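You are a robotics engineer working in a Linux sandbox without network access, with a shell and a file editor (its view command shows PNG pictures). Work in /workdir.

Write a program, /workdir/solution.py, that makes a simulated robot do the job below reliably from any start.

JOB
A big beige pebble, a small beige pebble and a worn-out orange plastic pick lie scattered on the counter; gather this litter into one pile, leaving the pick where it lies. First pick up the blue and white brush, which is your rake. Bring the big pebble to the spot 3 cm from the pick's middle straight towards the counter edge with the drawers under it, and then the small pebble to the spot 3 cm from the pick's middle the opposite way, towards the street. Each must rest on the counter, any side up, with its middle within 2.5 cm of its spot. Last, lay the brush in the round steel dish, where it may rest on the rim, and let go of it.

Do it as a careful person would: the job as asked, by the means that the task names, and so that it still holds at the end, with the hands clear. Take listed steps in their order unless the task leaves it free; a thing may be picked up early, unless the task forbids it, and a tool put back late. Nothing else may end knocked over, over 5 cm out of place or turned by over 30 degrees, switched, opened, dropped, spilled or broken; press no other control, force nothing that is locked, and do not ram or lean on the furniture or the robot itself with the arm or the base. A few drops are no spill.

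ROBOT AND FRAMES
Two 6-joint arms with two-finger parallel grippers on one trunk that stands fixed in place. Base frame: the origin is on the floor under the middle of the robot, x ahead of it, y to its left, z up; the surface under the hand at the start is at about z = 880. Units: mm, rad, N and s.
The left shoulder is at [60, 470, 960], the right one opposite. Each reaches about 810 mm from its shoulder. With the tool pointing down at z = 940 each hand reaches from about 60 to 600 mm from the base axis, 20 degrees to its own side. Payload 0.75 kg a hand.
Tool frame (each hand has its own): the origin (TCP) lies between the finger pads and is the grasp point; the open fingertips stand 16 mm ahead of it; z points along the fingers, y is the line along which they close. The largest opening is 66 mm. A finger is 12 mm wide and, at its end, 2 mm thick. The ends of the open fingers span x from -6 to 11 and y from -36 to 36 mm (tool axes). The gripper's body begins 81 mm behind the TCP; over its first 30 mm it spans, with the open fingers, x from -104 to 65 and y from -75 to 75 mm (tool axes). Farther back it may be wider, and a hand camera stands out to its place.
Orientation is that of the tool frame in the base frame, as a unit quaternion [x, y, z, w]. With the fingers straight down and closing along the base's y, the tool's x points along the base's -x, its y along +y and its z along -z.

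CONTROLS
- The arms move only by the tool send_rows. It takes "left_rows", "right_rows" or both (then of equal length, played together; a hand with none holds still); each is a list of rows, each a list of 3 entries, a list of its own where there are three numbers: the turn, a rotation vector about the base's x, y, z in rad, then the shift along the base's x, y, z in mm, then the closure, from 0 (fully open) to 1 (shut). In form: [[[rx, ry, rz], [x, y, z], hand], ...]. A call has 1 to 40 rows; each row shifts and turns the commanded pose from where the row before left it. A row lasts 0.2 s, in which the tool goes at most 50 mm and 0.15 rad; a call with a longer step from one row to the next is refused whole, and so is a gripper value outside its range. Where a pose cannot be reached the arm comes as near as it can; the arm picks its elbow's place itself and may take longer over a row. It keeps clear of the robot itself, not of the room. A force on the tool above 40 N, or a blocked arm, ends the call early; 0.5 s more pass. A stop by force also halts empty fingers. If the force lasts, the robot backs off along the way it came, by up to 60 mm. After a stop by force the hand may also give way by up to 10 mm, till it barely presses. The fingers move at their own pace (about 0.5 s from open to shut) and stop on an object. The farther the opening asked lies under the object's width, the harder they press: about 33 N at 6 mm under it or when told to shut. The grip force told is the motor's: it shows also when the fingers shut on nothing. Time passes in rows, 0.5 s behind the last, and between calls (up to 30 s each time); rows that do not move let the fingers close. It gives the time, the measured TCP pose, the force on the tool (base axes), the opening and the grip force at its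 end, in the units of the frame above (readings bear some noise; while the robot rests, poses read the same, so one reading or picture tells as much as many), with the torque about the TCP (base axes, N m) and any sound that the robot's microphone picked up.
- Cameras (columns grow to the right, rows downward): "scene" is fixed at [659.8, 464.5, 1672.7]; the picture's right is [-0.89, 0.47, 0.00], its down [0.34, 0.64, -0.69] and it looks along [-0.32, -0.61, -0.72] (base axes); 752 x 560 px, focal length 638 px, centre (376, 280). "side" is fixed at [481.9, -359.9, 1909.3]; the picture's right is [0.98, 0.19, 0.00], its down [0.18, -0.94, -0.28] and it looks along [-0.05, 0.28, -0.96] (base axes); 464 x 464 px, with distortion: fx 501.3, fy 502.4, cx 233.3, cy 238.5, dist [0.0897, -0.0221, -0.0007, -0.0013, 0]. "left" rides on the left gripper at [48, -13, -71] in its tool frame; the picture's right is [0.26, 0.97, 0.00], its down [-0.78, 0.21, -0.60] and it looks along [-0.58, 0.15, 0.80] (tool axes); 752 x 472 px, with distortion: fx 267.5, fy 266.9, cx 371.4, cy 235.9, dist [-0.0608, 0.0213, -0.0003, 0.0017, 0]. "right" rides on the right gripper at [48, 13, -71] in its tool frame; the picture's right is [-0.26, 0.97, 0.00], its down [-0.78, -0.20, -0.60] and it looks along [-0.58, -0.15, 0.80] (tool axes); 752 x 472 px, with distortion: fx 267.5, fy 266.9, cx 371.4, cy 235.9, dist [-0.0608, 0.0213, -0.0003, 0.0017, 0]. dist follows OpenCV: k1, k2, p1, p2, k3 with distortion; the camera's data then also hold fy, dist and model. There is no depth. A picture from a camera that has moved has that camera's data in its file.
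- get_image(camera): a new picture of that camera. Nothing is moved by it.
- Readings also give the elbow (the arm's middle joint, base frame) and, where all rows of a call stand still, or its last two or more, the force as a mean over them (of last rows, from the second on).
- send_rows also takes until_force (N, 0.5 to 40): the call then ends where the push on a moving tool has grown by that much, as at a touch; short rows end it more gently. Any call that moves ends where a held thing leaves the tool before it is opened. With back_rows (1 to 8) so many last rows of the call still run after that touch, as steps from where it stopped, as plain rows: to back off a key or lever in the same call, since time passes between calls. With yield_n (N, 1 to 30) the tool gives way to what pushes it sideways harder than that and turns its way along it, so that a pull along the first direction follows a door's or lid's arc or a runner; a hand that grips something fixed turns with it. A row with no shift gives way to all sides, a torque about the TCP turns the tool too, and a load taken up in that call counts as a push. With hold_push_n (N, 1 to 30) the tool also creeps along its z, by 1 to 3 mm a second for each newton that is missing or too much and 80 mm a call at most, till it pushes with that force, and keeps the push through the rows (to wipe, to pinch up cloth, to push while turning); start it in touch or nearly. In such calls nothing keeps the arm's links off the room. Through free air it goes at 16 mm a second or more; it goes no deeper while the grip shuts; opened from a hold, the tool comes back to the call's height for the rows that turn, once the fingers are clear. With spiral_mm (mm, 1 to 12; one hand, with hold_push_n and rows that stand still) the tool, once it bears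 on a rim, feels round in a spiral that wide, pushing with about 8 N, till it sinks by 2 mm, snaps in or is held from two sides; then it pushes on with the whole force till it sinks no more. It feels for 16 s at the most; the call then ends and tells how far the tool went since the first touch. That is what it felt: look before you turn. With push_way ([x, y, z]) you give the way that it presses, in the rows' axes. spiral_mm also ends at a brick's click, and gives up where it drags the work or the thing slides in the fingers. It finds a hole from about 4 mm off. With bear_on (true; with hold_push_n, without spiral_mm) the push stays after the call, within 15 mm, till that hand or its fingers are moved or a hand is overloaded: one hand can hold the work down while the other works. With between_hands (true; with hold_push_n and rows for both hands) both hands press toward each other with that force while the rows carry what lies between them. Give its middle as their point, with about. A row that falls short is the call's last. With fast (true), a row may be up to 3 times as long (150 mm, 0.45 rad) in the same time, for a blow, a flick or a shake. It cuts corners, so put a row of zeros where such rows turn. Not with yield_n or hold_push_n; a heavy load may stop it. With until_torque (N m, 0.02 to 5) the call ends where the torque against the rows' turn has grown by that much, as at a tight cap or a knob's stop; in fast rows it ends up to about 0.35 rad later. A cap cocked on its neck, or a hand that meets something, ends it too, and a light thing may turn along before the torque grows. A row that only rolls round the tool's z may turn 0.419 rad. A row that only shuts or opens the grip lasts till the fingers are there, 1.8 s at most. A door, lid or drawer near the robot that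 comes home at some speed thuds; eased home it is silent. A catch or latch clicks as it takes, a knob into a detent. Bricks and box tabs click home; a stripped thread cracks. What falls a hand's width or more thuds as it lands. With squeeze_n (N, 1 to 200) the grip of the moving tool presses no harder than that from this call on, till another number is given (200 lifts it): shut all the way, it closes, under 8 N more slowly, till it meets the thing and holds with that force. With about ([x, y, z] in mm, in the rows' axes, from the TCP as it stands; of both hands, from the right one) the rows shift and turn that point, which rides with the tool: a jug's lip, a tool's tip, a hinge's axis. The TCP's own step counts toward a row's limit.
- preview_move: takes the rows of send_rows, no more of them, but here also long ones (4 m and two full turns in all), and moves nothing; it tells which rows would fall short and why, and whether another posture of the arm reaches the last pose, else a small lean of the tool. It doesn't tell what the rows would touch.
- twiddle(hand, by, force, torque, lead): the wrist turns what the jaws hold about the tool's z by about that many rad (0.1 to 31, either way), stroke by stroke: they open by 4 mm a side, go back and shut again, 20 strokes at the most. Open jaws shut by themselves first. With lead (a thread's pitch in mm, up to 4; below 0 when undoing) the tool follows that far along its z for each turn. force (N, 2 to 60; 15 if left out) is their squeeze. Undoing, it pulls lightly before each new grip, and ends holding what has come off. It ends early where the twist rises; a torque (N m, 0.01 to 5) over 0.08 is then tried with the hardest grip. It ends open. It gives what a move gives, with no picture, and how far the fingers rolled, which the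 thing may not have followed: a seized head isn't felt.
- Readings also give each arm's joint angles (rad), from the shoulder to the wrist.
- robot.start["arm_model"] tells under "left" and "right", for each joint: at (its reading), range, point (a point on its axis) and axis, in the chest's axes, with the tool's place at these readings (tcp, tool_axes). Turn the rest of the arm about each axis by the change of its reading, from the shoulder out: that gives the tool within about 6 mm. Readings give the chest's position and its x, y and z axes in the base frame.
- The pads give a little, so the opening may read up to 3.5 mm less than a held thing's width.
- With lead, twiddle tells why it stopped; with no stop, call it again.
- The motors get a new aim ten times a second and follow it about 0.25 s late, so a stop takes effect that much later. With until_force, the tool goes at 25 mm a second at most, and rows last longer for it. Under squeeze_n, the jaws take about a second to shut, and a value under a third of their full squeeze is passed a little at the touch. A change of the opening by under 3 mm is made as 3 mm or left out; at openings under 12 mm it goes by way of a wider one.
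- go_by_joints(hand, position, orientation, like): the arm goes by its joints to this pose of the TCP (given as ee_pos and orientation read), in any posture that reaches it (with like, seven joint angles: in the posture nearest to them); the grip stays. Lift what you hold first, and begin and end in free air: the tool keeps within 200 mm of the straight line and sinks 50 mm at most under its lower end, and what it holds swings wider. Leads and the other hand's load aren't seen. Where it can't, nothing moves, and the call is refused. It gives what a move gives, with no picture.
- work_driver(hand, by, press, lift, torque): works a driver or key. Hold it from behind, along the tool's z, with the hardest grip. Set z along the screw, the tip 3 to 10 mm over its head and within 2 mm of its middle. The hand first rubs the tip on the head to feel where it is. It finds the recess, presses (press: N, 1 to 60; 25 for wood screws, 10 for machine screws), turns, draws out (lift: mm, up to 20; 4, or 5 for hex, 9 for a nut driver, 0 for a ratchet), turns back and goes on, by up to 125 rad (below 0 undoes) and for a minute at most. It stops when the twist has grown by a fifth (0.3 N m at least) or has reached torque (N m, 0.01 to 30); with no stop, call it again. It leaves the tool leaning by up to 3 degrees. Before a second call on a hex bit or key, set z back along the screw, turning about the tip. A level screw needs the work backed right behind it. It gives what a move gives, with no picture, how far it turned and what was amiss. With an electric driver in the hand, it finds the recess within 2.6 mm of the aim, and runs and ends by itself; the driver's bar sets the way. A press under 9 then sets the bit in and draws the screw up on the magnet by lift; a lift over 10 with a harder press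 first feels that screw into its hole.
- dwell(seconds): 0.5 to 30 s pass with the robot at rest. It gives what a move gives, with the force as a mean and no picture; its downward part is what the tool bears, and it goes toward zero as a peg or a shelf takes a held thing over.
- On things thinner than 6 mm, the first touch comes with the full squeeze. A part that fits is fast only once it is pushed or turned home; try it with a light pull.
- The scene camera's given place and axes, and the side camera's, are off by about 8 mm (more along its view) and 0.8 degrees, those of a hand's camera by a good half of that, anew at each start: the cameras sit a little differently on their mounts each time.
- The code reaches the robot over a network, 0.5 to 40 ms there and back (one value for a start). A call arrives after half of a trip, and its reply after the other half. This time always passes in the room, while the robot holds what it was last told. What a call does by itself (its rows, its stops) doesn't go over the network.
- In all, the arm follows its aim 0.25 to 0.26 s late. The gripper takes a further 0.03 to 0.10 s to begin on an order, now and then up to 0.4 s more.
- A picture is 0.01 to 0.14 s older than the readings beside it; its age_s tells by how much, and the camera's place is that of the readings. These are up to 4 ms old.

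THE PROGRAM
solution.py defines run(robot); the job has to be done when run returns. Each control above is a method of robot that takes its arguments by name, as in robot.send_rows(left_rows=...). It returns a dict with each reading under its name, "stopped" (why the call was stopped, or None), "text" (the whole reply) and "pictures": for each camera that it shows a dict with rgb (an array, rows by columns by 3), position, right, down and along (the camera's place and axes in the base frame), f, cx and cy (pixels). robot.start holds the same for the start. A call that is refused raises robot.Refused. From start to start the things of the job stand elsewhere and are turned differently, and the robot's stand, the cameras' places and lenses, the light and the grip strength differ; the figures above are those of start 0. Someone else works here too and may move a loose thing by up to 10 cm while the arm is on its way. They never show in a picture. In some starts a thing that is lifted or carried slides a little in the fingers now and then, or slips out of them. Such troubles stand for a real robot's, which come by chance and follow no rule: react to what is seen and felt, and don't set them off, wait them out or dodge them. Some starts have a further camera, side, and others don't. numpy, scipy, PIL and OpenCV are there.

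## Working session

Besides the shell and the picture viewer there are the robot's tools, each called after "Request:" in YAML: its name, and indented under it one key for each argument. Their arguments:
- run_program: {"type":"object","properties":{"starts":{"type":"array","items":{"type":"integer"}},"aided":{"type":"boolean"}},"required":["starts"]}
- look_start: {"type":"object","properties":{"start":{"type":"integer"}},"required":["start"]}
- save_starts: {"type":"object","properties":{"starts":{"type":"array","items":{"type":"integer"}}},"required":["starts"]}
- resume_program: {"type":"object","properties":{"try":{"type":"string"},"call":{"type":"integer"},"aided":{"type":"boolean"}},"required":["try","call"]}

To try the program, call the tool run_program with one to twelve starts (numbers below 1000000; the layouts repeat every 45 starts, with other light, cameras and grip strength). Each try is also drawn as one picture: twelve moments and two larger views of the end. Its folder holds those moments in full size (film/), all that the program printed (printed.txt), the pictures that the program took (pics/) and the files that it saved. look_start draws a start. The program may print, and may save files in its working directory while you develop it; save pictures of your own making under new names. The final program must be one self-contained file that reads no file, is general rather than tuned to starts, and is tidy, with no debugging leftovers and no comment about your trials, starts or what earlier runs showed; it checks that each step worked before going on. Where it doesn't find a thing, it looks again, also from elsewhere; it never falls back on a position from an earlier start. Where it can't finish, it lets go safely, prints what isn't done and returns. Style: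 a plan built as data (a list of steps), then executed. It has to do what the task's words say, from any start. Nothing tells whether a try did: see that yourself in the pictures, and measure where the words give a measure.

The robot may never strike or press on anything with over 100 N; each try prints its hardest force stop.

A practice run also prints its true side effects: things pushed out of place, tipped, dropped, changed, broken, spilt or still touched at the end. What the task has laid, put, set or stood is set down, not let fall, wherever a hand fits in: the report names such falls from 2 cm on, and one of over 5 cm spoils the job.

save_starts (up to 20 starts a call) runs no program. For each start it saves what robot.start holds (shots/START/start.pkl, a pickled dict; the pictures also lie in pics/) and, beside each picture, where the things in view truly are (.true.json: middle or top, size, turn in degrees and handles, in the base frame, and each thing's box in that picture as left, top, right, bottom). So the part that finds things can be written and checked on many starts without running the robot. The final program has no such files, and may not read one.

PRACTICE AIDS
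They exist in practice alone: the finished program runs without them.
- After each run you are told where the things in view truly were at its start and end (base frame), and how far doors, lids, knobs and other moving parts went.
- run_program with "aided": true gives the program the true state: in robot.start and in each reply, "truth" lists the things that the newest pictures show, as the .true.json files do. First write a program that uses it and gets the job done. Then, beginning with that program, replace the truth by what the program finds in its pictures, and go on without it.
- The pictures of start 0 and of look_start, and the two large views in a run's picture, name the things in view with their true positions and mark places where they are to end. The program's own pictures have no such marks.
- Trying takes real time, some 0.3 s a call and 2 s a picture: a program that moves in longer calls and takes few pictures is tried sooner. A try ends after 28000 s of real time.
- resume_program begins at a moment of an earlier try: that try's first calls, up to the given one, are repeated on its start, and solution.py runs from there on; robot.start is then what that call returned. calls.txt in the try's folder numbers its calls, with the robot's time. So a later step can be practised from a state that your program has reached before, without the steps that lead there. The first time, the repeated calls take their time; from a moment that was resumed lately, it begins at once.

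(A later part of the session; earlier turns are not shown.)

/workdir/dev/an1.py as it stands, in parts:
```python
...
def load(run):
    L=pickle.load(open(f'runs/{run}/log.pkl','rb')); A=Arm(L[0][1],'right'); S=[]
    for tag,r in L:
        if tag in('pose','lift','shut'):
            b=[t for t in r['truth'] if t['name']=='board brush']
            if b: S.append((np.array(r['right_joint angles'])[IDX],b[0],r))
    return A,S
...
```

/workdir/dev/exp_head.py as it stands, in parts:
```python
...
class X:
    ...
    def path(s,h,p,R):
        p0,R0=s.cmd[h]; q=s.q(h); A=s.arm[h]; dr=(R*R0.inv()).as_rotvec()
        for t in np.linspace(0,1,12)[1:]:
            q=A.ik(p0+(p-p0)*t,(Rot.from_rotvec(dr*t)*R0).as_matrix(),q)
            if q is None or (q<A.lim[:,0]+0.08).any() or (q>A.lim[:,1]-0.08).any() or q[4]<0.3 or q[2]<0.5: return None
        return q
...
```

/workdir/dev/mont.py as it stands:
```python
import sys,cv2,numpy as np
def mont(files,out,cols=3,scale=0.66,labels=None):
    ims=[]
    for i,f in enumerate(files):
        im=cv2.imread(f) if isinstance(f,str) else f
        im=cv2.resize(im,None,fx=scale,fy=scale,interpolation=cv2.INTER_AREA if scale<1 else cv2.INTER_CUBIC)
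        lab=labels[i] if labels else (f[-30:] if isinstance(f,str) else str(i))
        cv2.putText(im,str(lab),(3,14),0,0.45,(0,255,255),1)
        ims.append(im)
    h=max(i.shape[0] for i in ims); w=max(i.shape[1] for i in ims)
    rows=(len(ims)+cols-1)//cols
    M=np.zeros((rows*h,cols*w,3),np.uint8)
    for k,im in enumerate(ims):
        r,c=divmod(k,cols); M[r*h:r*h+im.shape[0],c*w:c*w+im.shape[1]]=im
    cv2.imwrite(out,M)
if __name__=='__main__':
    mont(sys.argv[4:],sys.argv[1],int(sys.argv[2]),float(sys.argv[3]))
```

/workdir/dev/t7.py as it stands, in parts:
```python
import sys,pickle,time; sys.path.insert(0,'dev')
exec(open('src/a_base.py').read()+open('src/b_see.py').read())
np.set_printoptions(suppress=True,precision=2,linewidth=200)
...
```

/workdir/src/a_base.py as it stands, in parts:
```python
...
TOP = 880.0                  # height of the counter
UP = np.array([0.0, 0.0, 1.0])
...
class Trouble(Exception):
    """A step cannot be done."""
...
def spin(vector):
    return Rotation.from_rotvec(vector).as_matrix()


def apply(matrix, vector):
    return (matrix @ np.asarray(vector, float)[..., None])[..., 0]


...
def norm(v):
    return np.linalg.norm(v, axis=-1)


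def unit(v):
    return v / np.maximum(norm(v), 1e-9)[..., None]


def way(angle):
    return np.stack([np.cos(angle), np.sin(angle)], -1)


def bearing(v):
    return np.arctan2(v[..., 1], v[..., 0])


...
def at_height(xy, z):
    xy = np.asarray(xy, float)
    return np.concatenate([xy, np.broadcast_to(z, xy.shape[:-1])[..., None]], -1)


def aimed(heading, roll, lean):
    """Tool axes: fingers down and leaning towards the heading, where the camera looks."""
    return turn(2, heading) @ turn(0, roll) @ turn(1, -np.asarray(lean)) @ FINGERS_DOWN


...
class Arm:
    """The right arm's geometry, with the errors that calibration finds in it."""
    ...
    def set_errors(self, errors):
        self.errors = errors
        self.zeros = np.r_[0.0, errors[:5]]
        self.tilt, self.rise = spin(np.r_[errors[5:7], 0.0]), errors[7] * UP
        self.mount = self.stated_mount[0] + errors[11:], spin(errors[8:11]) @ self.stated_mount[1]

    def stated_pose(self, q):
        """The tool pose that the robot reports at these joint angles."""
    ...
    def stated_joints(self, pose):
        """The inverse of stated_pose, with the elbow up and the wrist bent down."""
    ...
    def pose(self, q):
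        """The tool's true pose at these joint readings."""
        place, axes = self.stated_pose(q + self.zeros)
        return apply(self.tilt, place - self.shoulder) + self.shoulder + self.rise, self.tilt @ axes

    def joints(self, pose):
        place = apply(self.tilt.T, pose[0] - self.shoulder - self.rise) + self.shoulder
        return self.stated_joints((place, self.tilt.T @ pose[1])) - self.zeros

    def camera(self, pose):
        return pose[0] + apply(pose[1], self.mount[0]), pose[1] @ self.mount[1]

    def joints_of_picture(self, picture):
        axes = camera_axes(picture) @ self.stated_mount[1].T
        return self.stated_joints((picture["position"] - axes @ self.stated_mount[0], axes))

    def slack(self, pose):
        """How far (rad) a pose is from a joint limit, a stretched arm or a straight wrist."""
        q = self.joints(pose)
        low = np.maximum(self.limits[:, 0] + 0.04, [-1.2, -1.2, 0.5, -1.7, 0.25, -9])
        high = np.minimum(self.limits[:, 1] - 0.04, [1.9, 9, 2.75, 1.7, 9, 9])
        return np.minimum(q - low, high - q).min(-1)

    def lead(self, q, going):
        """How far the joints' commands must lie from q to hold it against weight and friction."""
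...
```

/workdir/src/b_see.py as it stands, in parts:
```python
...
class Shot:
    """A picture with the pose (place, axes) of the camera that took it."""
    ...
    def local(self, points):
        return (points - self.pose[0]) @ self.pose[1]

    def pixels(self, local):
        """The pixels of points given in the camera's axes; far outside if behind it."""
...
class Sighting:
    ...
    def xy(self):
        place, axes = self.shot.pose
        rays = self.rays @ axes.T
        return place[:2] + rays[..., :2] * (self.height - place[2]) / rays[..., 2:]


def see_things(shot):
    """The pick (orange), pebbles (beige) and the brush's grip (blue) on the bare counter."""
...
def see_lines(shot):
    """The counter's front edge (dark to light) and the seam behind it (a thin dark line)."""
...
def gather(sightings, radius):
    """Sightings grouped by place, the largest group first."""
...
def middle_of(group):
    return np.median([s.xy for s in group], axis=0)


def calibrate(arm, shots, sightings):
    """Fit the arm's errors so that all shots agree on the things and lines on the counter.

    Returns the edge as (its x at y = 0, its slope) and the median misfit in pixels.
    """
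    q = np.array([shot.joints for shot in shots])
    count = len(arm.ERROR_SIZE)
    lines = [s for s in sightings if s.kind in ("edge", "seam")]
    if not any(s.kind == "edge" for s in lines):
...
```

View /workdir/start0/pics/000_scene.png

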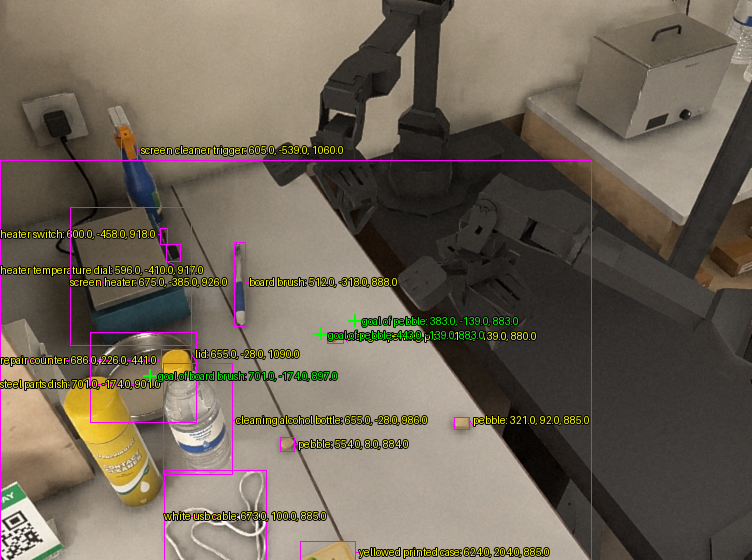

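View /workdir/start0/pics/000_side.png

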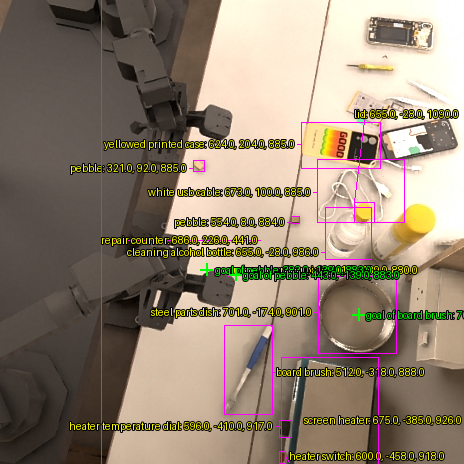

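```bash
cd /workdir && ls runs/006_start1/pics | head -30; ls runs/006_start1/pics | wc -l; cat dev/exp3.py; python3 - <<'E'
import pickle
L=pickle.load(open('runs/006_start1/log.pkl','rb'))
print([t for t,r in L][:80])
for t,r in L:
    if 'truth' in r:
        for x in r['truth']:
            if x['name'] in('board brush','steel parts dish'): print(x)
        break
E
```

```text
000_left.json
000_left.png
000_right.json
000_right.png
000_scene.json
000_scene.png
000_side.json
000_side.png
011_right.json
011_right.png
024_right.json
024_right.png
039_right.json
039_right.png
052_right.json
052_right.png
068_right.json
068_right.png
081_right.json
081_right.png
095_right.json
095_right.png
107_right.json
107_right.png
121_right.json
121_right.png
133_right.json
133_right.png
28
def run(robot):
    import io,contextlib
    x=X(robot); H='right'; out=[]
    with contextlib.redirect_stdout(io.StringIO()):
      x.go('left',[200,330,1100],D,'left away')
      G=np.array([0,0,11.])
      for (s_tail,sq) in [(42,200),(57,200),(42,14),(57,14),(30,200)]:
        b=x.truth('board brush')[0]; c=np.array(b['centre']); yaw=np.radians(b['yaw']); u=np.array([np.cos(yaw),np.sin(yaw),0])
        R=ori(yaw,0.45)
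        grip=c-u*(95-s_tail); grip[2]=885
        p=grip-R.apply(G)
        x.go(H,p+[0,0,70],R,'above',g=0.3); 
        x.go(H,p+[0,0,30],R,'near')
        e=x.pose(H)[0]-x.cmd[H][0]
        p=p-[e[0],e[1],0]
        x.go(H,p+[0,0,22],R,'near2',step=4)
        r=x.go(H,p+[0,0,-25],R,'touch',step=3,rest=0,until_force=7)
        zt=x.pose(H)[0][2]; x.cmd[H][0][2]=zt
        x.go(H,x.cmd[H][0]+[0,0,4],R,'up',step=2)
        x.go(H,*x.cmd[H],'shut',g=1,rest=3,squeeze_n=sq)
        p0=x.cmd[H][0].copy()
        home=p0+[0,0,50]
        def meas(tag):
            b=x.truth('board brush')[0]; p,Q=x.pose(H); h=np.array(b['handles'][0]); d=Q.inv().apply(np.array(b['centre'])-h); hh=Q.inv().apply(h-p)
            out.append('%s %.0f x%.0f z%.0f a%.0f w%.1f |'%(tag,x.r['clock'],hh[0],hh[2],np.degrees(np.arctan2(d[2],-d[0])),x.r['right_width']))
        out.append('\n== %s %s zt %.1f f %.1f\n'%(s_tail,sq,zt,x.r['right_gripper_force']))
        x.go(H,home,R,'lift',step=10); meas('lift'); x.pic(H)
        x.r=robot.dwell(seconds=10); meas('dwell')
        for k in range(4):
            sg=(-1)**k
            x.go(H,home+[sg*40,120,15],ori(yaw+sg*0.7,0.25,0.2*sg),'a')
            x.go(H,home,R,'b'); meas('mv')
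        x.pic(H)
        x.go(H,p0+[0,0,12],R,'down',step=8); x.go(H,p0+[0,0,-8],R,'down',step=3,rest=0,until_force=7); x.cmd[H][0][2]=x.pose(H)[0][2]
        x.go(H,*x.cmd[H],'open',g=0.3,rest=2)
        x.go(H,p0+[0,0,60],R,'up')
    print(''.join(out))
    x.save()
['start', 'left away', 'above', 'near', 'near2', 'touch', 'up', 'shut', 'lift', 'pic', 'a', 'b', 'a', 'b', 'a', 'b', 'a', 'b', 'pic', 'down', 'down', 'open', 'up', 'above', 'near', 'near2', 'touch', 'up', 'shut', 'lift', 'pic', 'a', 'b', 'a', 'b', 'a', 'b', 'a', 'b', 'pic', 'down', 'down', 'open', 'up', 'above', 'near', 'near2', 'touch', 'up', 'shut', 'lift', 'pic', 'a', 'b', 'a', 'b', 'a', 'b', 'a', 'b', 'pic', 'down', 'down', 'open', 'up', 'above', 'near', 'near2', 'touch', 'up', 'shut', 'lift', 'pic', 'a', 'b', 'a', 'b', 'a', 'b', 'a']
{'name': 'board brush', 'centre': [383.0, -311.0, 888.0], 'size': [190.0, 15.0, 17.0], 'yaw': -62.0, 'tilt': 0, 'foot_top_z': [880.0, 897.0], 'handles': [[365.0, -278.0, 884.0]]}
{'name': 'steel parts dish', 'centre': [576.0, -262.0, 901.0], 'size': [150.0, 146.0, 42.0], 'yaw': 98.0, 'tilt': 0, 'foot_top_z': [880.0, 922.0]}
```

View /workdir/runs/006_start1/pics/011_right.png

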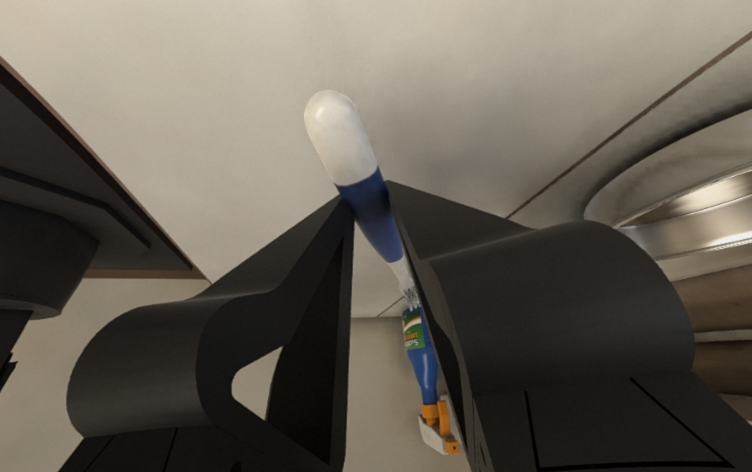

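View /workdir/runs/006_start5/pics/024_right.png

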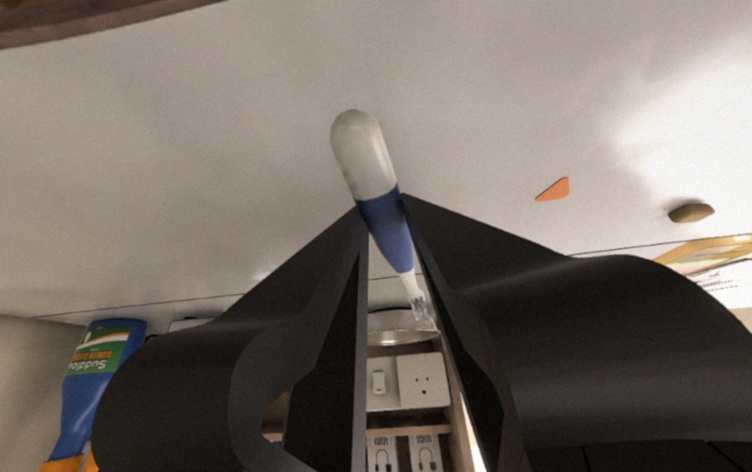

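```bash
cd /workdir && python3 - <<'E'
import re
s=open('src/b_see.py').read()
old=s[s.index('def calibrate('):]
new='''def find_lines(sightings):
    """The sightings of the edge and of the seam that most shots agree on, and their x."""
    chosen, offsets, nearest = [], [], 0.0
    for kind, span in (("edge", (150, 360)), ("seam", (200, 330))):
        lines = [s for s in sightings if s.kind == kind and span[0] < s.xy[:, 0].mean() - nearest < span[1]]
        x = np.array([s.xy[:, 0].mean() for s in lines])
        nearest = np.median(x) if lines else 0.0
        chosen += [s for s, at in zip(lines, x) if abs(at - nearest) < 50]
        offsets.append(nearest)
    if sum(s.kind == "edge" for s in chosen) < 2:
        raise Trouble("the counter's edge is not to be seen")
    return chosen, offsets


def calibrate(arm, shots, sightings):
    """Fit the arm's errors so that all shots agree on the things and lines on the counter.

    Returns the edge as (its x at y = 0, its slope) and the median misfit in pixels.
    """
    q = np.array([shot.joints for shot in shots])
    count = len(arm.ERROR_SIZE)
    lines, offsets = find_lines(sightings)
    line_shot = np.array([shots.index(s.shot) for s in lines])
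    line_kind = np.array([s.kind == "seam" for s in lines], int)
    line_rays = np.array([s.rays for s in lines])
    edge = np.r_[offsets, 0.0]

    def misfits(x):
        arm.set_errors(x[:count] * arm.ERROR_SIZE)
        place, axes = arm.camera(arm.pose(q))
        marks = at_height(x[count + 3:].reshape(-1, 2)[mark], heights)
        things = (unit(apply(axes[mark_shot].mT, marks - place[mark_shot])) - mark_rays)[:, :2]
        on_line = at_height(np.c_[x[count + line_kind], 0 * line_kind], TOP)
        normal = unit(np.cross([x[count + 2] / 1000, 1, 0], on_line - place[line_shot]))
        along = apply(line_rays, apply(axes[line_shot].mT, normal))
        return 300 * np.r_[things * weights[:, None], along]

    def softened(x):
        off = misfits(x)
        excess = (norm(off)[:, None] / scale) ** 2 + 1e-9
        return np.r_[np.ravel(off * np.sqrt(np.log1p(excess) / excess)), 0.4 * x[:count]]

    for radius, scale, kinds in ((90, 10.0, ("pick", "brush")), (20, 2.0, ("pick", "brush", "pebble")),
                                 (8, 1.0, ("pick", "brush", "pebble"))):
        groups = [g for kind in kinds
                  for g in gather([s for s in sightings if s.kind == kind and s.whole], radius) if len(g) > 1]
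        if not groups:
            raise Trouble("nothing on the counter was seen twice")
        members = [s for g in groups for s in g]
        mark = np.repeat(np.arange(len(groups)), [len(g) for g in groups])
        mark_shot = np.array([shots.index(s.shot) for s in members])
        mark_rays, heights = np.array([s.rays for s in members]), np.array([s.height for s in members])
        weights = np.array([{"pick": 1.0, "pebble": 0.8, "brush": 0.3}[s.kind] for s in members])
        x = np.r_[arm.errors / arm.ERROR_SIZE, edge, np.ravel([middle_of(g) for g in groups])]
        x = least_squares(softened, x, x_scale="jac", max_nfev=40).x
        misfit, edge = np.median(norm(misfits(x))), x[count:count + 3]
        for shot in shots:
            shot.pose = arm.camera(arm.pose(shot.joints))
    return (edge[0], edge[2] / 1000), misfit
'''
open('src/b_see.py','w').write(s.replace(old,new))
E
cat > dev/t8.py <<'E'
import sys,pickle,time; sys.path.insert(0,'dev')
exec(open('src/a_base.py').read()+open('src/b_see.py').read())
from mont import mont
np.set_printoptions(suppress=True,precision=2,linewidth=200)
ims=[];labs=[]
for run in ['007_start2','007_start17','007_start20','007_start26']:
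    L=pickle.load(open(f'runs/{run}/log.pkl','rb')); arm=Arm(L[0][1])
    shots=[];S=[]
    for tag,r in L:
        if tag=='pic' and 'right' in r['pictures']:
            p=r['pictures']['right']; s=Shot(p); s.joints=arm.joints_of_picture(p); shots.append(s); S+=see_things(s)+see_lines(s)
    print(np.round([s.xy[:,0].mean() for s in S if s.kind=='edge']),np.round([s.xy[:,0].mean() for s in S if s.kind=='seam']))
    print(calibrate(arm,shots,S),arm.mount[0])
    g=gather([s for s in S if s.kind=='brush' and s.whole],8)[0]
    c=middle_of(g); h=bearing(np.mean([way(s.heading) for s in g],0)); u=np.r_[way(h),0]; v=np.cross(UP,u)
    pickle.dump((arm.errors,c,h),open(f'dev/cal_{run}.pkl','wb'))
    C=np.r_[c,885]
    sc=[]
    for s in shots:
        px=s.pixels(s.local(C+np.outer([-60,130],u)))
        if (px>0).all() and (px<[752,300]).all():
            d=s.pose[0]-(C+35*u); sc.append((np.degrees(np.arctan2(d[2],abs(d@v))),norm(d),s))
    sc.sort(key=lambda t:t[0])
    for el,dist,s in sc[:2]+sorted(sc,key=lambda t:t[1]-2*t[0])[:2]:
        a,b=np.meshgrid(np.arange(-70,140,.2),np.arange(15,-15,-.2))
        P=C+a[...,None]*u+b[...,None]*(UP if el<50 else v)
        px=s.pixels(s.local(P)).astype(np.float32)
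        im=cv2.remap(s.rgb,px[...,0],px[...,1],cv2.INTER_CUBIC)[...,::-1].copy()
        for k in range(-70,140,10): cv2.line(im,((k+70)*5,140),((k+70)*5,150),(0,0,255 if k else 0),1)
        for k in (-5,0,5,10): cv2.line(im,(0,75-k*5),(20,75-k*5),(0,0,255),1);cv2.line(im,(1030,75-k*5),(1050,75-k*5),(0,0,255),1)
        ims.append(im);labs.append('%s el %.0f d %.0f'%(run,el,dist))
mont(ims,'view/brush.png',2,0.85,labs)
E
python3 dev/t8.py
```

```text
[323. 253. 260. 255. 255. 254. 261. 254. 265. 247. 258. 251. 270. 269. 599. 275. 254. 246. 251. 246. 245. 317. 353. 212. 312. 253. 258. 341. 334. 272. 290. 256. 239. 238. 268. 233. 254.] [503. 535. 529. 553. 529. 518. 559. 518. 544. 515. 569. 543. 523. 516. 493. 500. 521. 488. 474. 479. 451. 483. 531. 521. 537. 512. 480. 510. 499. 484. 488. 468. 466. 469. 478. 523.]
((np.float64(233.38964612681198), np.float64(-0.02295574491636392)), np.float64(0.2884993489772472)) [ 52.16  11.78 -73.77]
[408. 224. 369. 665. 453. 230. 224. 416. 229. 225. 361. 405. 569. 225. 396. 379. 368. 622. 317. 225. 230. 410. 620. 537.] [483. 478. 482. 479. 470. 476. 490. 482. 482. 479. 477. 485. 482. 482. 487. 476. 493. 493. 475. 488. 493. 484. 477. 482. 493. 488. 491. 482. 492. 480. 483. 492. 489. 489. 492. 488. 470. 485. 488.
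 479.]
((np.float64(238.11846897903456), np.float64(0.008763144648791884)), np.float64(0.32579895105647905)) [ 44.79  12.72 -71.75]
[317. 230. 216. 219. 222. 222. 225. 220. 224. 225. 286. 219. 257. 211. 225. 222. 539. 221. 217. 220. 221. 665. 352. 289. 320. 301. 223. 219. 267. 289. 538. 220. 216. 229. 276. 280. 222. 282.] [480. 468. 468. 474. 467. 477. 473. 473. 487. 481. 485. 479. 475. 467. 466. 484. 479. 478. 478. 485. 481. 489. 485. 483. 471. 469. 475. 475. 479. 485. 481. 474. 483. 480. 472. 477. 480.]
((np.float64(244.2310009402862), np.float64(0.01151540317521674)), np.float64(0.24341907353196748)) [ 44.71   8.33 -65.37]
[342. 252. 242. 709. 247. 253. 252. 247. 241. 331. 242. 249. 252. 250. 243. 248. 314. 383. 233. 248. 369. 323. 237. 244. 244. 359. 401. 298. 250. 336. 255. 251. 250. 255.] [503. 525. 520. 515. 507. 512. 523. 509. 517. 496. 513. 509. 499. 506. 491. 519. 525. 497. 492. 507. 483. 490. 474. 519. 497. 504. 511. 506. 510. 516. 505. 484. 505. 503. 509. 490. 499. 498. 496.
 495.]
((np.float64(230.43654157691503), np.float64(-0.019048083521085286)), np.float64(0.24324368764916487)) [ 50.03  13.23 -76.17]
```

View /workdir/view/brush.png

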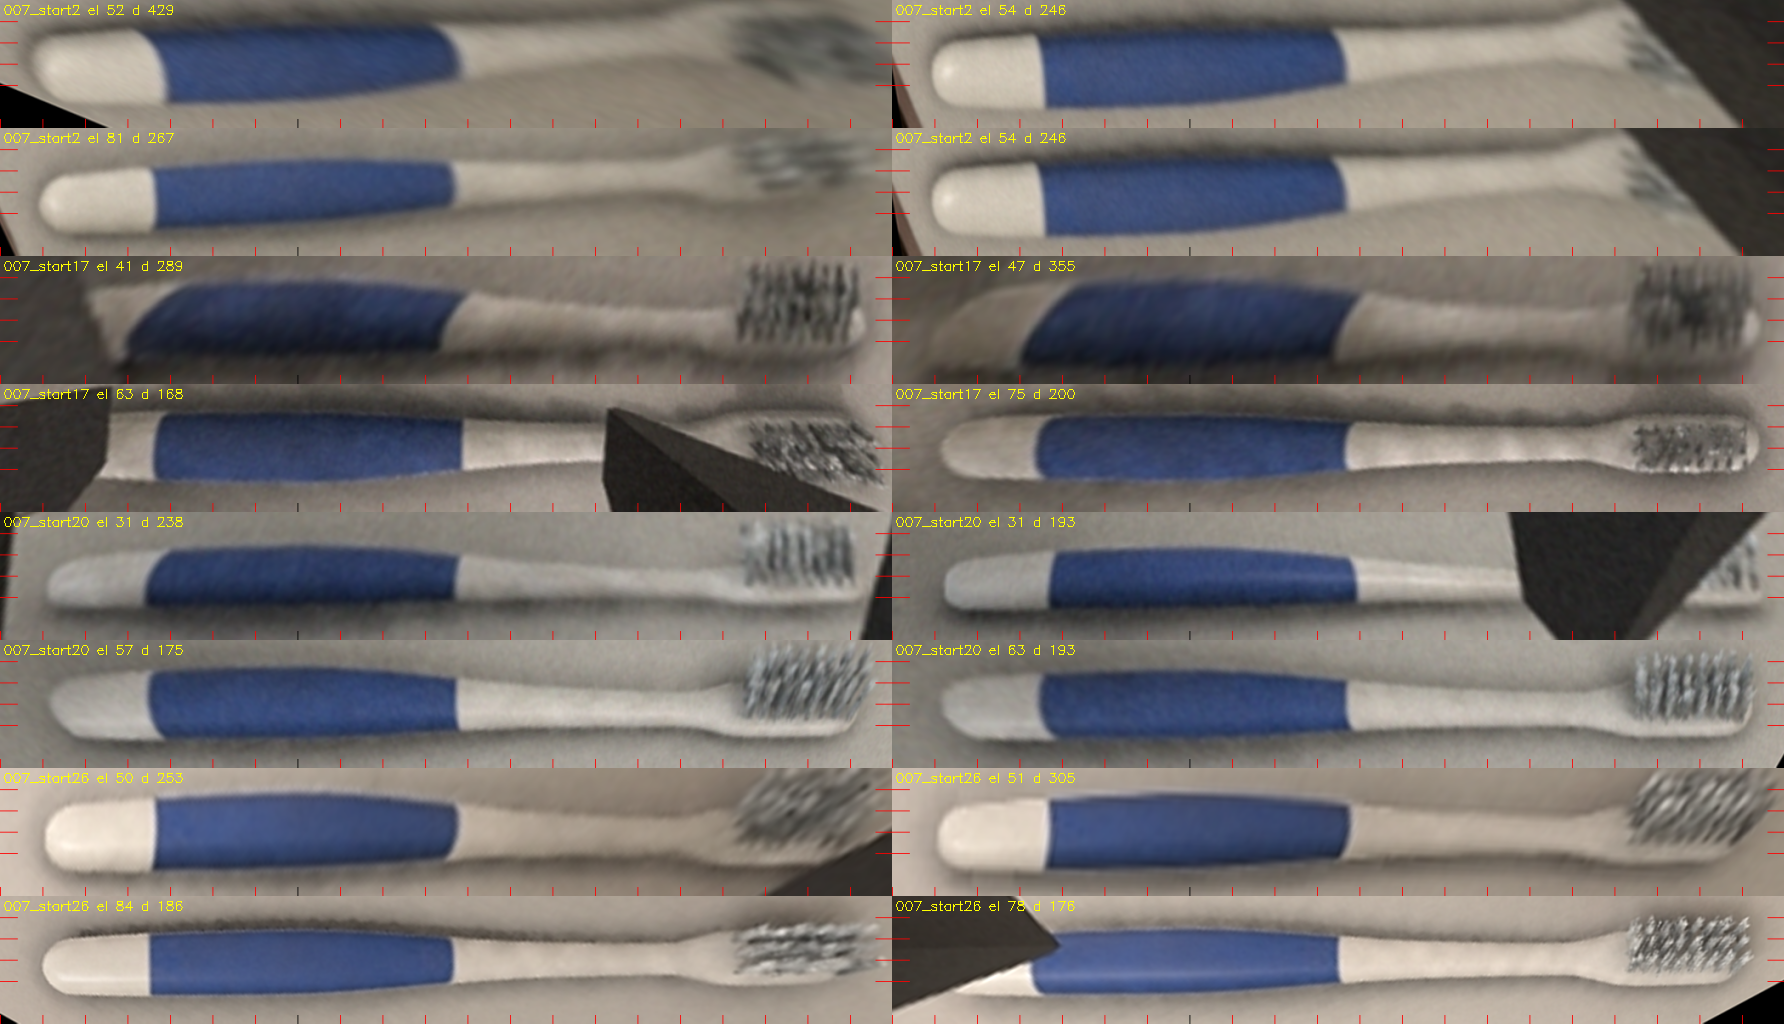

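```bash
cd /workdir && python3 - <<'E'
import pickle,numpy as np
exec(open('src/a_base.py').read())
L=pickle.load(open('runs/007_start2/log.pkl','rb'))
arm=Arm(L[0][1]); print(arm.limits,arm.lengths,arm.crook,arm.shoulder)
for t,r in L[3:5]:
    print(t,{k:v for k,v in r.items() if k not in('pictures','truth')})
    for c,p in r['pictures'].items(): print({k:v for k,v in p.items() if k!='rgb'})
print(sorted(set(t['name'] for _,r in L if 'truth' in r for t in r['truth'])))
T={}
for _,r in L:
    for t in r.get('truth',[]): T[t['name']]=t
for t in T.values(): print(t['name'],t.get('centre',t.get('top')),t.get('size'),t.get('yaw'),t.get('foot_top_z'))
E
cat dev/t6.py; python3 dev/t6.py
```

```text
[[-3.05433  3.05433]
 [-1.81514  1.22173]
 [ 0.03491  3.10669]
 [-3.05433  3.05433]
 [-1.8326   2.19911]
 [-3.05433  3.05433]] (np.float64(305.80843677047227), np.float64(300.0400806559018), np.float64(199.80793277545308)) 0.19606716790748627 [  60.  -470.1  960.1]
pose {'stopped': None, 'text': "clock: 5.9\nleft_ee_pos: [148.9, 380.1, 1108.6]\nleft_orientation: [-0.002, 1.0, -0.005, 0.002]\nleft_wrist_force: [3.9, -5.3, 6.3]\nleft_moment: [-0.02, -0.17, 0.05]\nleft_width: 66.0\nleft_gripper_force: 0.0\nleft_joint angles: [0.784, -0.754, 0.0, 2.025, 0.005, 1.862, 0.787]\nleft_elbow: [-55.0, 583.9, 1219.0]\nright_ee_pos: [310.3, -40.0, 1098.5]\nright_orientation: [-0.499, 0.864, 0.064, 0.019]\nright_wrist_force: [-15.1, -24.9, -16.2]\nright_moment: [0.36, -0.33, -0.13]\nright_width: 66.0\nright_gripper_force: 0.1\nright_joint angles: [1.005, 0.501, 0.0, 0.724, 0.099, 1.822, -0.014]\nright_elbow: [165.0, -304.1, 1195.0]\nright joints allow a turn about the tool's z of: [2.967, -2.967]\nchest position: [-0.0, -0.1, 960.1]\nchest axes: [[1.0, 0.0, 0.0], [0.0, 1.0, 0.0], [0.0, 0.0, 1.0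]]", 'clock': 5.9, 'left_ee_pos': [148.9, 380.1, 1108.6], 'left_orientation': [-0.002, 1.0, -0.005, 0.002], 'left_wrist_force': [3.9, -5.3, 6.3], 'left_moment': [-0.02, -0.17, 0.05], 'left_width': 66.0, 'left_gripper_force': 0.0, 'left_joint angles': [0.784, -0.754, 0.0, 2.025, 0.005, 1.862, 0.787], 'left_elbow': [-55.0, 583.9, 1219.0], 'right_ee_pos': [310.3, -40.0, 1098.5], 'right_orientation': [-0.499, 0.864, 0.064, 0.019], 'right_wrist_force': [-15.1, -24.9, -16.2], 'right_moment': [0.36, -0.33, -0.13], 'right_width': 66.0, 'right_gripper_force': 0.1, 'right_joint angles': [1.005, 0.501, 0.0, 0.724, 0.099, 1.822, -0.014], 'right_elbow': [165.0, -304.1, 1195.0], "right joints allow a turn about the tool's z of": [2.967, -2.967], 'chest position': [-0.0, -0.1, 960.1], 'chest axes': [[1.0, 0.0, 0.0], [0.0, 1.0, 0.0], [0.0, 0.0, 1.0]], 'cmd': ('right', array([ 309.120556  ,  -37.44306072, 1099.56263267]), array([-0.50427089,  0.86106873,  0.0606357 ,  0.02438907]))}
pic {'stopped': None, 'text': 'taken', 'taken': ''}
{'position': array([ 278.5,  -85.4, 1165.1]), 'right': array([-0.7075,  0.6975,  0.1144]), 'down': array([0.5853, 0.4874, 0.6479]), 'along': array([ 0.3961,  0.5253, -0.7531]), 'f': 267.5, 'cx': 371.4, 'cy': 235.9, 'fy': 266.9, 'dist': array([-0.0608,  0.0213, -0.0003,  0.0017,  0.    ]), 'model': 'radial', 'age_s': 0.028}
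['battery drawer', 'board brush', 'cleaning alcohol bottle', 'contact cleaner can', 'heater switch', 'heater temperature dial', 'hutch socket switch', 'lid', 'orange opening pick', 'pebble', 'repair counter', 'screen cleaner', 'screen cleaner trigger', 'screen heater', 'silver foil battery', 'steel parts dish', 'ticket drawer', 'tool drawer', 'usb cable plug', 'white usb cable', 'yellowed printed case']
board brush [331.0, -377.0, 888.0] [190.0, 15.0, 17.0] -20.0 [880.0, 897.0]
pebble [362.0, 94.0, 884.0] [17.0, 13.0, 9.0] -98.0 [880.0, 888.0]
repair counter [636.0, 176.0, 441.0] [1753.0, 811.0, 882.0] -90.0 [0.0, 882.0]
steel parts dish [645.0, -222.0, 901.0] [150.0, 146.0, 42.0] 104.0 [880.0, 922.0]
orange opening pick [366.0, -40.0, 880.0] [23.0, 24.0, 1.0] -90.0 [880.0, 881.0]
tool drawer [417.0, -13.0, 761.0] None None None
lid [700.0, -72.0, 1070.0] [57.0, 57.0, 52.0] 180.0 [1044.0, 1096.0]
yellowed printed case [574.0, 154.0, 885.0] [80.0, 168.0, 11.0] -91.0 [880.0, 891.0]
cleaning alcohol bottle [605.0, -78.0, 986.0] [64.0, 64.0, 213.0] 180.0 [880.0, 1093.0]
white usb cable [623.0, 50.0, 885.0] None None None
usb cable plug [681.0, 64.0, 884.0] [17.0, 8.0, 41.0] -128.0 [880.0, 888.0]
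heater temperature dial [546.0, -460.0, 917.0] None None None
silver foil battery [625.0, 249.0, 885.0] [79.0, 90.0, 10.0] -109.0 [880.0, 890.0]
contact cleaner can [700.0, -72.0, 977.0] [57.0, 57.0, 195.0] 180.0 [880.0, 1075.0]
screen heater [625.0, -435.0, 926.0] [210.0, 140.0, 92.0] -90.0 [880.0, 972.0]
ticket drawer [415.0, -465.0, 752.0] None None None
battery drawer [416.0, -13.0, 618.0] None None None
heater switch [550.0, -508.0, 918.0] None None None
screen cleaner trigger [555.0, -589.0, 1060.0] None None None
screen cleaner [555.0, -620.0, 992.0] [99.0, 52.0, 225.0] -90.0 [880.0, 1105.0]
hutch socket switch [760.0, -257.0, 985.0] None None None
import sys; sys.path.insert(0,'dev')
from t3 import *
for k,run in enumerate(['2','17','20','26']):
    L=pickle.load(open(f'runs/007_start{run}/log.pkl','rb')); A=Arm(L[0][1],'right')
    prev=(np.array(L[0][1]['right_ee_pos']),Rot.from_quat(L[0][1]['right_orientation'])); D=[]; qq=A.at.copy(); R00=prev[1]
    for tag,r in L:
        if tag!='pose': continue
        q=np.array(r['right_joint angles'])[IDX]; _,p,Q=r['cmd']; Q=Rot.from_quat(Q)
        dr=(Q*prev[1].inv()).as_rotvec(); path=[]
        for t in np.linspace(0,1,13)[1:]:
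            qq=A.ik(prev[0]+(p-prev[0])*t,(Rot.from_rotvec(dr*t)*prev[1]).as_matrix(),qq); path.append(qq)
        prev=(p,Q)
        pp,R,P,ax=A.fk(qq,True); J=np.r_[np.cross(ax,pp-P).T,R.T@ax.T]
        D.append((q,np.array(path),np.linalg.inv(J),grav(A,q),J))
    def res(x):
        w=np.abs(x[6:12]); cur=A.at.copy(); out=[]
        for q,path,Ji,g,J in D:
            for c in path: 
                ww=w+x[18:24]*np.abs(g)*0.01; cur=np.clip(cur,c-ww,c+ww)
            out.append(np.degrees(q-(cur+Ji@x[:6]+x[12:18]*g*0.01)))
        return np.r_[np.ravel(out),x[12:24]*0.05]
    x=least_squares(res,np.r_[np.zeros(6),np.full(6,0.005),np.zeros(12)],x_scale=np.r_[[1]*3,[0.01]*9,[0.1]*12],loss='soft_l1',f_scale=0.1).x
    r=res(x)[:-12].reshape(-1,6)
    print(run,'p0',x[:3],np.degrees(x[3:6]),'start',np.degrees((R00.inv()*Rot.from_quat([0,1,0,0])).as_rotvec()),'\n  w',np.degrees(np.abs(x[6:12])),'sag/Nm',np.degrees(x[12:18]*0.01),'w/Nm',np.degrees(x[18:]*0.01),'\n  res',r.std(0),np.std([d[4][:3]@np.radians(e) for d,e in zip(D,r)],0))
2 p0 [-1.74 -0.85  6.36] [-0.9  -0.73  0.01] start [-0.46 -0.34 -0.11] 
  w [0.14 0.38 0.54 0.1  0.15 0.28] sag/Nm [0.   0.19 0.1  0.4  0.35 0.77] w/Nm [-0.    0.09 -0.02  0.11  0.95 -0.18] 
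  res [0.14 0.3  0.41 0.15 0.28 0.21] [1.18 0.99 1.34]
17 p0 [-0.39 -3.52  8.21] [-0.92 -0.67  0.07] start [-0.46 -0.34  0.  ] 
  w [0.22 0.   0.39 0.2  0.28 0.19] sag/Nm [-0.    0.24  0.07  0.12 -0.    0.  ] w/Nm [-0.    0.16  0.02  0.02  0.   -0.  ] 
  res [0.19 0.35 0.66 0.16 0.45 0.21] [1.58 1.39 2.53]
20 p0 [-0.84 -0.77  4.66] [-0.51 -0.73  0.03] start [-0.34 -0.34  0.  ] 
  w [0.15 0.2  0.77 0.17 0.28 0.23] sag/Nm [-0.    0.16  0.14  0.83  0.36  1.18] w/Nm [-0.    0.13 -0.07 -0.54 -0.14  0.17] 
  res [0.16 0.21 0.29 0.15 0.23 0.19] [0.96 1.11 1.49]
26 p0 [-1.    0.51  7.3 ] [-1.08 -0.64  0.1 ] start [-0.46 -0.46  0.  ] 
  w [0.2  0.37 0.   0.25 0.19 0.27] sag/Nm [ 0.    0.17  0.16  0.16  0.07 -0.01] w/Nm [-0.    0.09  0.14 -0.03  0.06 -0.  ] 
  res [0.13 0.23 0.43 0.2  0.27 0.16] [0.99 1.14 1.31]
```

```bash
cd /workdir && cat > src/c_move.py <<'E'


# -------------------------------------------------------------------------------- moving

class Hand:
    """Moves the right hand through calibrated poses and keeps its latest readings."""

    def __init__(self, robot):
        self.robot, self.arm = robot, Arm(robot.start)
        self.closure = 0.0
        self.going = np.ones(6)
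        self.note(robot.start)

    def note(self, reply):
        axes = Rotation.from_quat(reply["right_orientation"]).as_matrix()
        self.q = self.arm.stated_joints((np.array(reply["right_ee_pos"]), axes))
        self.width, self.stopped = reply["right_width"], reply["stopped"]

    @property
    def pose(self):
        return self.arm.pose(self.q)

    def follow(self, path, **options):
        """Go along joint angles, a row to each. A joint's slack is taken up before it turns back."""
        ways, going, farthest = [], self.going, self.q
        for q in path:
            going = np.where((q - farthest) * going < -0.0008, -going, going)
            farthest = np.where((q - farthest) * going > 0, q, farthest)
            ways.append(going)
        path = np.vstack([self.q, self.q, path])
        place, axes = self.arm.stated_pose(path + self.arm.lead(path, np.array([self.going, *ways, going])))
        turns = Rotation.from_matrix(axes[1:] @ axes[:-1].mT).as_rotvec()
        rows = []
        for rotation, shift in zip(turns, np.diff(place, axis=0)):
            parts = int(max(norm(rotation) / 0.14, norm(shift) / 48)) + 1
            rows += [[list(rotation / parts), list(shift / parts), self.closure]] * parts
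        self.going = going
        for first in range(0, len(rows), 40):
            self.note(self.robot.send_rows(right_rows=rows[first:first + 40], **options))
            if self.stopped:
                break

    def straight(self, pose, step=25.0, **options):
        """Go straight to a pose, so many mm to the row."""
        place, axes = self.pose
        rotation = Rotation.from_matrix(pose[1] @ axes.T).as_rotvec()
        count = int(max(norm(pose[0] - place), 300 * norm(rotation)) / step) + 1
        part = np.arange(1, count + 1)[:, None] / count
        self.follow(self.arm.joints((place + part * (pose[0] - place), spin(part * rotation) @ axes)), **options)

    def shift(self, by, step=25.0, **options):
        self.straight((self.pose[0] + by, self.pose[1]), step, **options)

    def grip(self, closure):
        self.closure = closure
        self.note(self.robot.send_rows(right_rows=[[[0.0] * 3, [0.0] * 3, closure]] * 2))

    def look(self):
        picture = self.robot.get_image(camera="right")["pictures"]["right"]
        q = self.arm.joints_of_picture(picture)
        shot = Shot(picture, self.arm.camera(self.arm.pose(q)))
        shot.joints = q
        return shot
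E
cat > dev/exp5.py <<'E'

def run(robot):
    import pickle
    robot=Rec(robot)
    hand=Hand(robot); arm=hand.arm; out=[]
    p=np.array(robot.start['left_ee_pos']); d=np.array([200,520,1100])-p; n=int(norm(d)/40)+1
    robot.send_rows(left_rows=[[[0,0,0],list(d/n),0]]*n)
    rng=np.random.default_rng(1)
    def log(tag,q0,g0,target): out.append((tag,q0,g0,arm.joints(target),hand.going.copy(),hand.q.copy(),hand.pose[0]-target[0],hand.stopped))
    def go(tag,target,step):
        q0,g0=hand.q.copy(),hand.going.copy(); hand.straight(target,step); log(tag,q0,g0,target)
    n=0
    while n<14:
        A=np.array([rng.uniform(260,480),rng.uniform(-250,200),960]); dirn=rng.uniform(-np.pi,np.pi); h=dirn+rng.choice([-1,1])*np.pi/2
        R=aimed(h,0,0.4); u=np.r_[way(dirn),0]; P=A-128*np.r_[way(h),0]
        poses=(P+np.outer([0,100],u),np.array([R,R]))
        if arm.slack(poses).min()<0.02 or poses[0][:,0].max()>450 or poses[0][:,1].min()<-400: continue
        n+=1
        hover=(P+25*UP,R); q1=arm.joints(hover); q0,g0=hand.q.copy(),hand.going.copy()
        k=int(np.abs(q1-q0).max()/0.1)+2; t=np.linspace(0,1,k+1)[1:,None]
        path=q0+t*(q1-q0)+4*t*(1-t)*np.array([0,-0.12,0,0,0.12,0])
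        hand.follow(path); log('hover',q0,g0,hover)
        go('down',(P+5*UP,R),8)
        for s,z in((8,2),(18,0),(45,0),(72,0),(100,0)): go('s%d'%s,(P+s*u+z*UP,R),5 if s<20 else 8)
        go('off',(P+90*u+25*UP,R),10)
    pickle.dump(out,open('moves.pkl','wb')); robot.save()
E
cat > dev/rec.py <<'E'


class Rec:
    def __init__(s,robot): s._r=robot; s.start=robot.start; s.Refused=robot.Refused; s.LOG=[('start',{},robot.start)]
    def __getattr__(s,name):
        f=getattr(s._r,name)
        def g(**k):
            r=f(**k); c={a:b for a,b in r.items() if a not in('text','pictures')}
            c['pictures']={n:{a:b for a,b in p.items() if a!='rgb'} for n,p in r.get('pictures',{}).items()}
            for n,p in r.get('pictures',{}).items(): c['pictures'][n]['png']=cv2.imencode('.png',p['rgb'])[1]
            if r.get('stopped'): c['text']=r['text']
            s.LOG.append((name,k,c)); return r
        return g
    def mark(s,tag,**k): s.LOG.append(('mark:'+tag,k,{}))
    def save(s):
        import pickle; pickle.dump(s.LOG,open('log.pkl','wb'))
E
cat src/a_base.py src/b_see.py src/c_move.py dev/rec.py dev/exp5.py > solution.py
```

```text
(no output)
```

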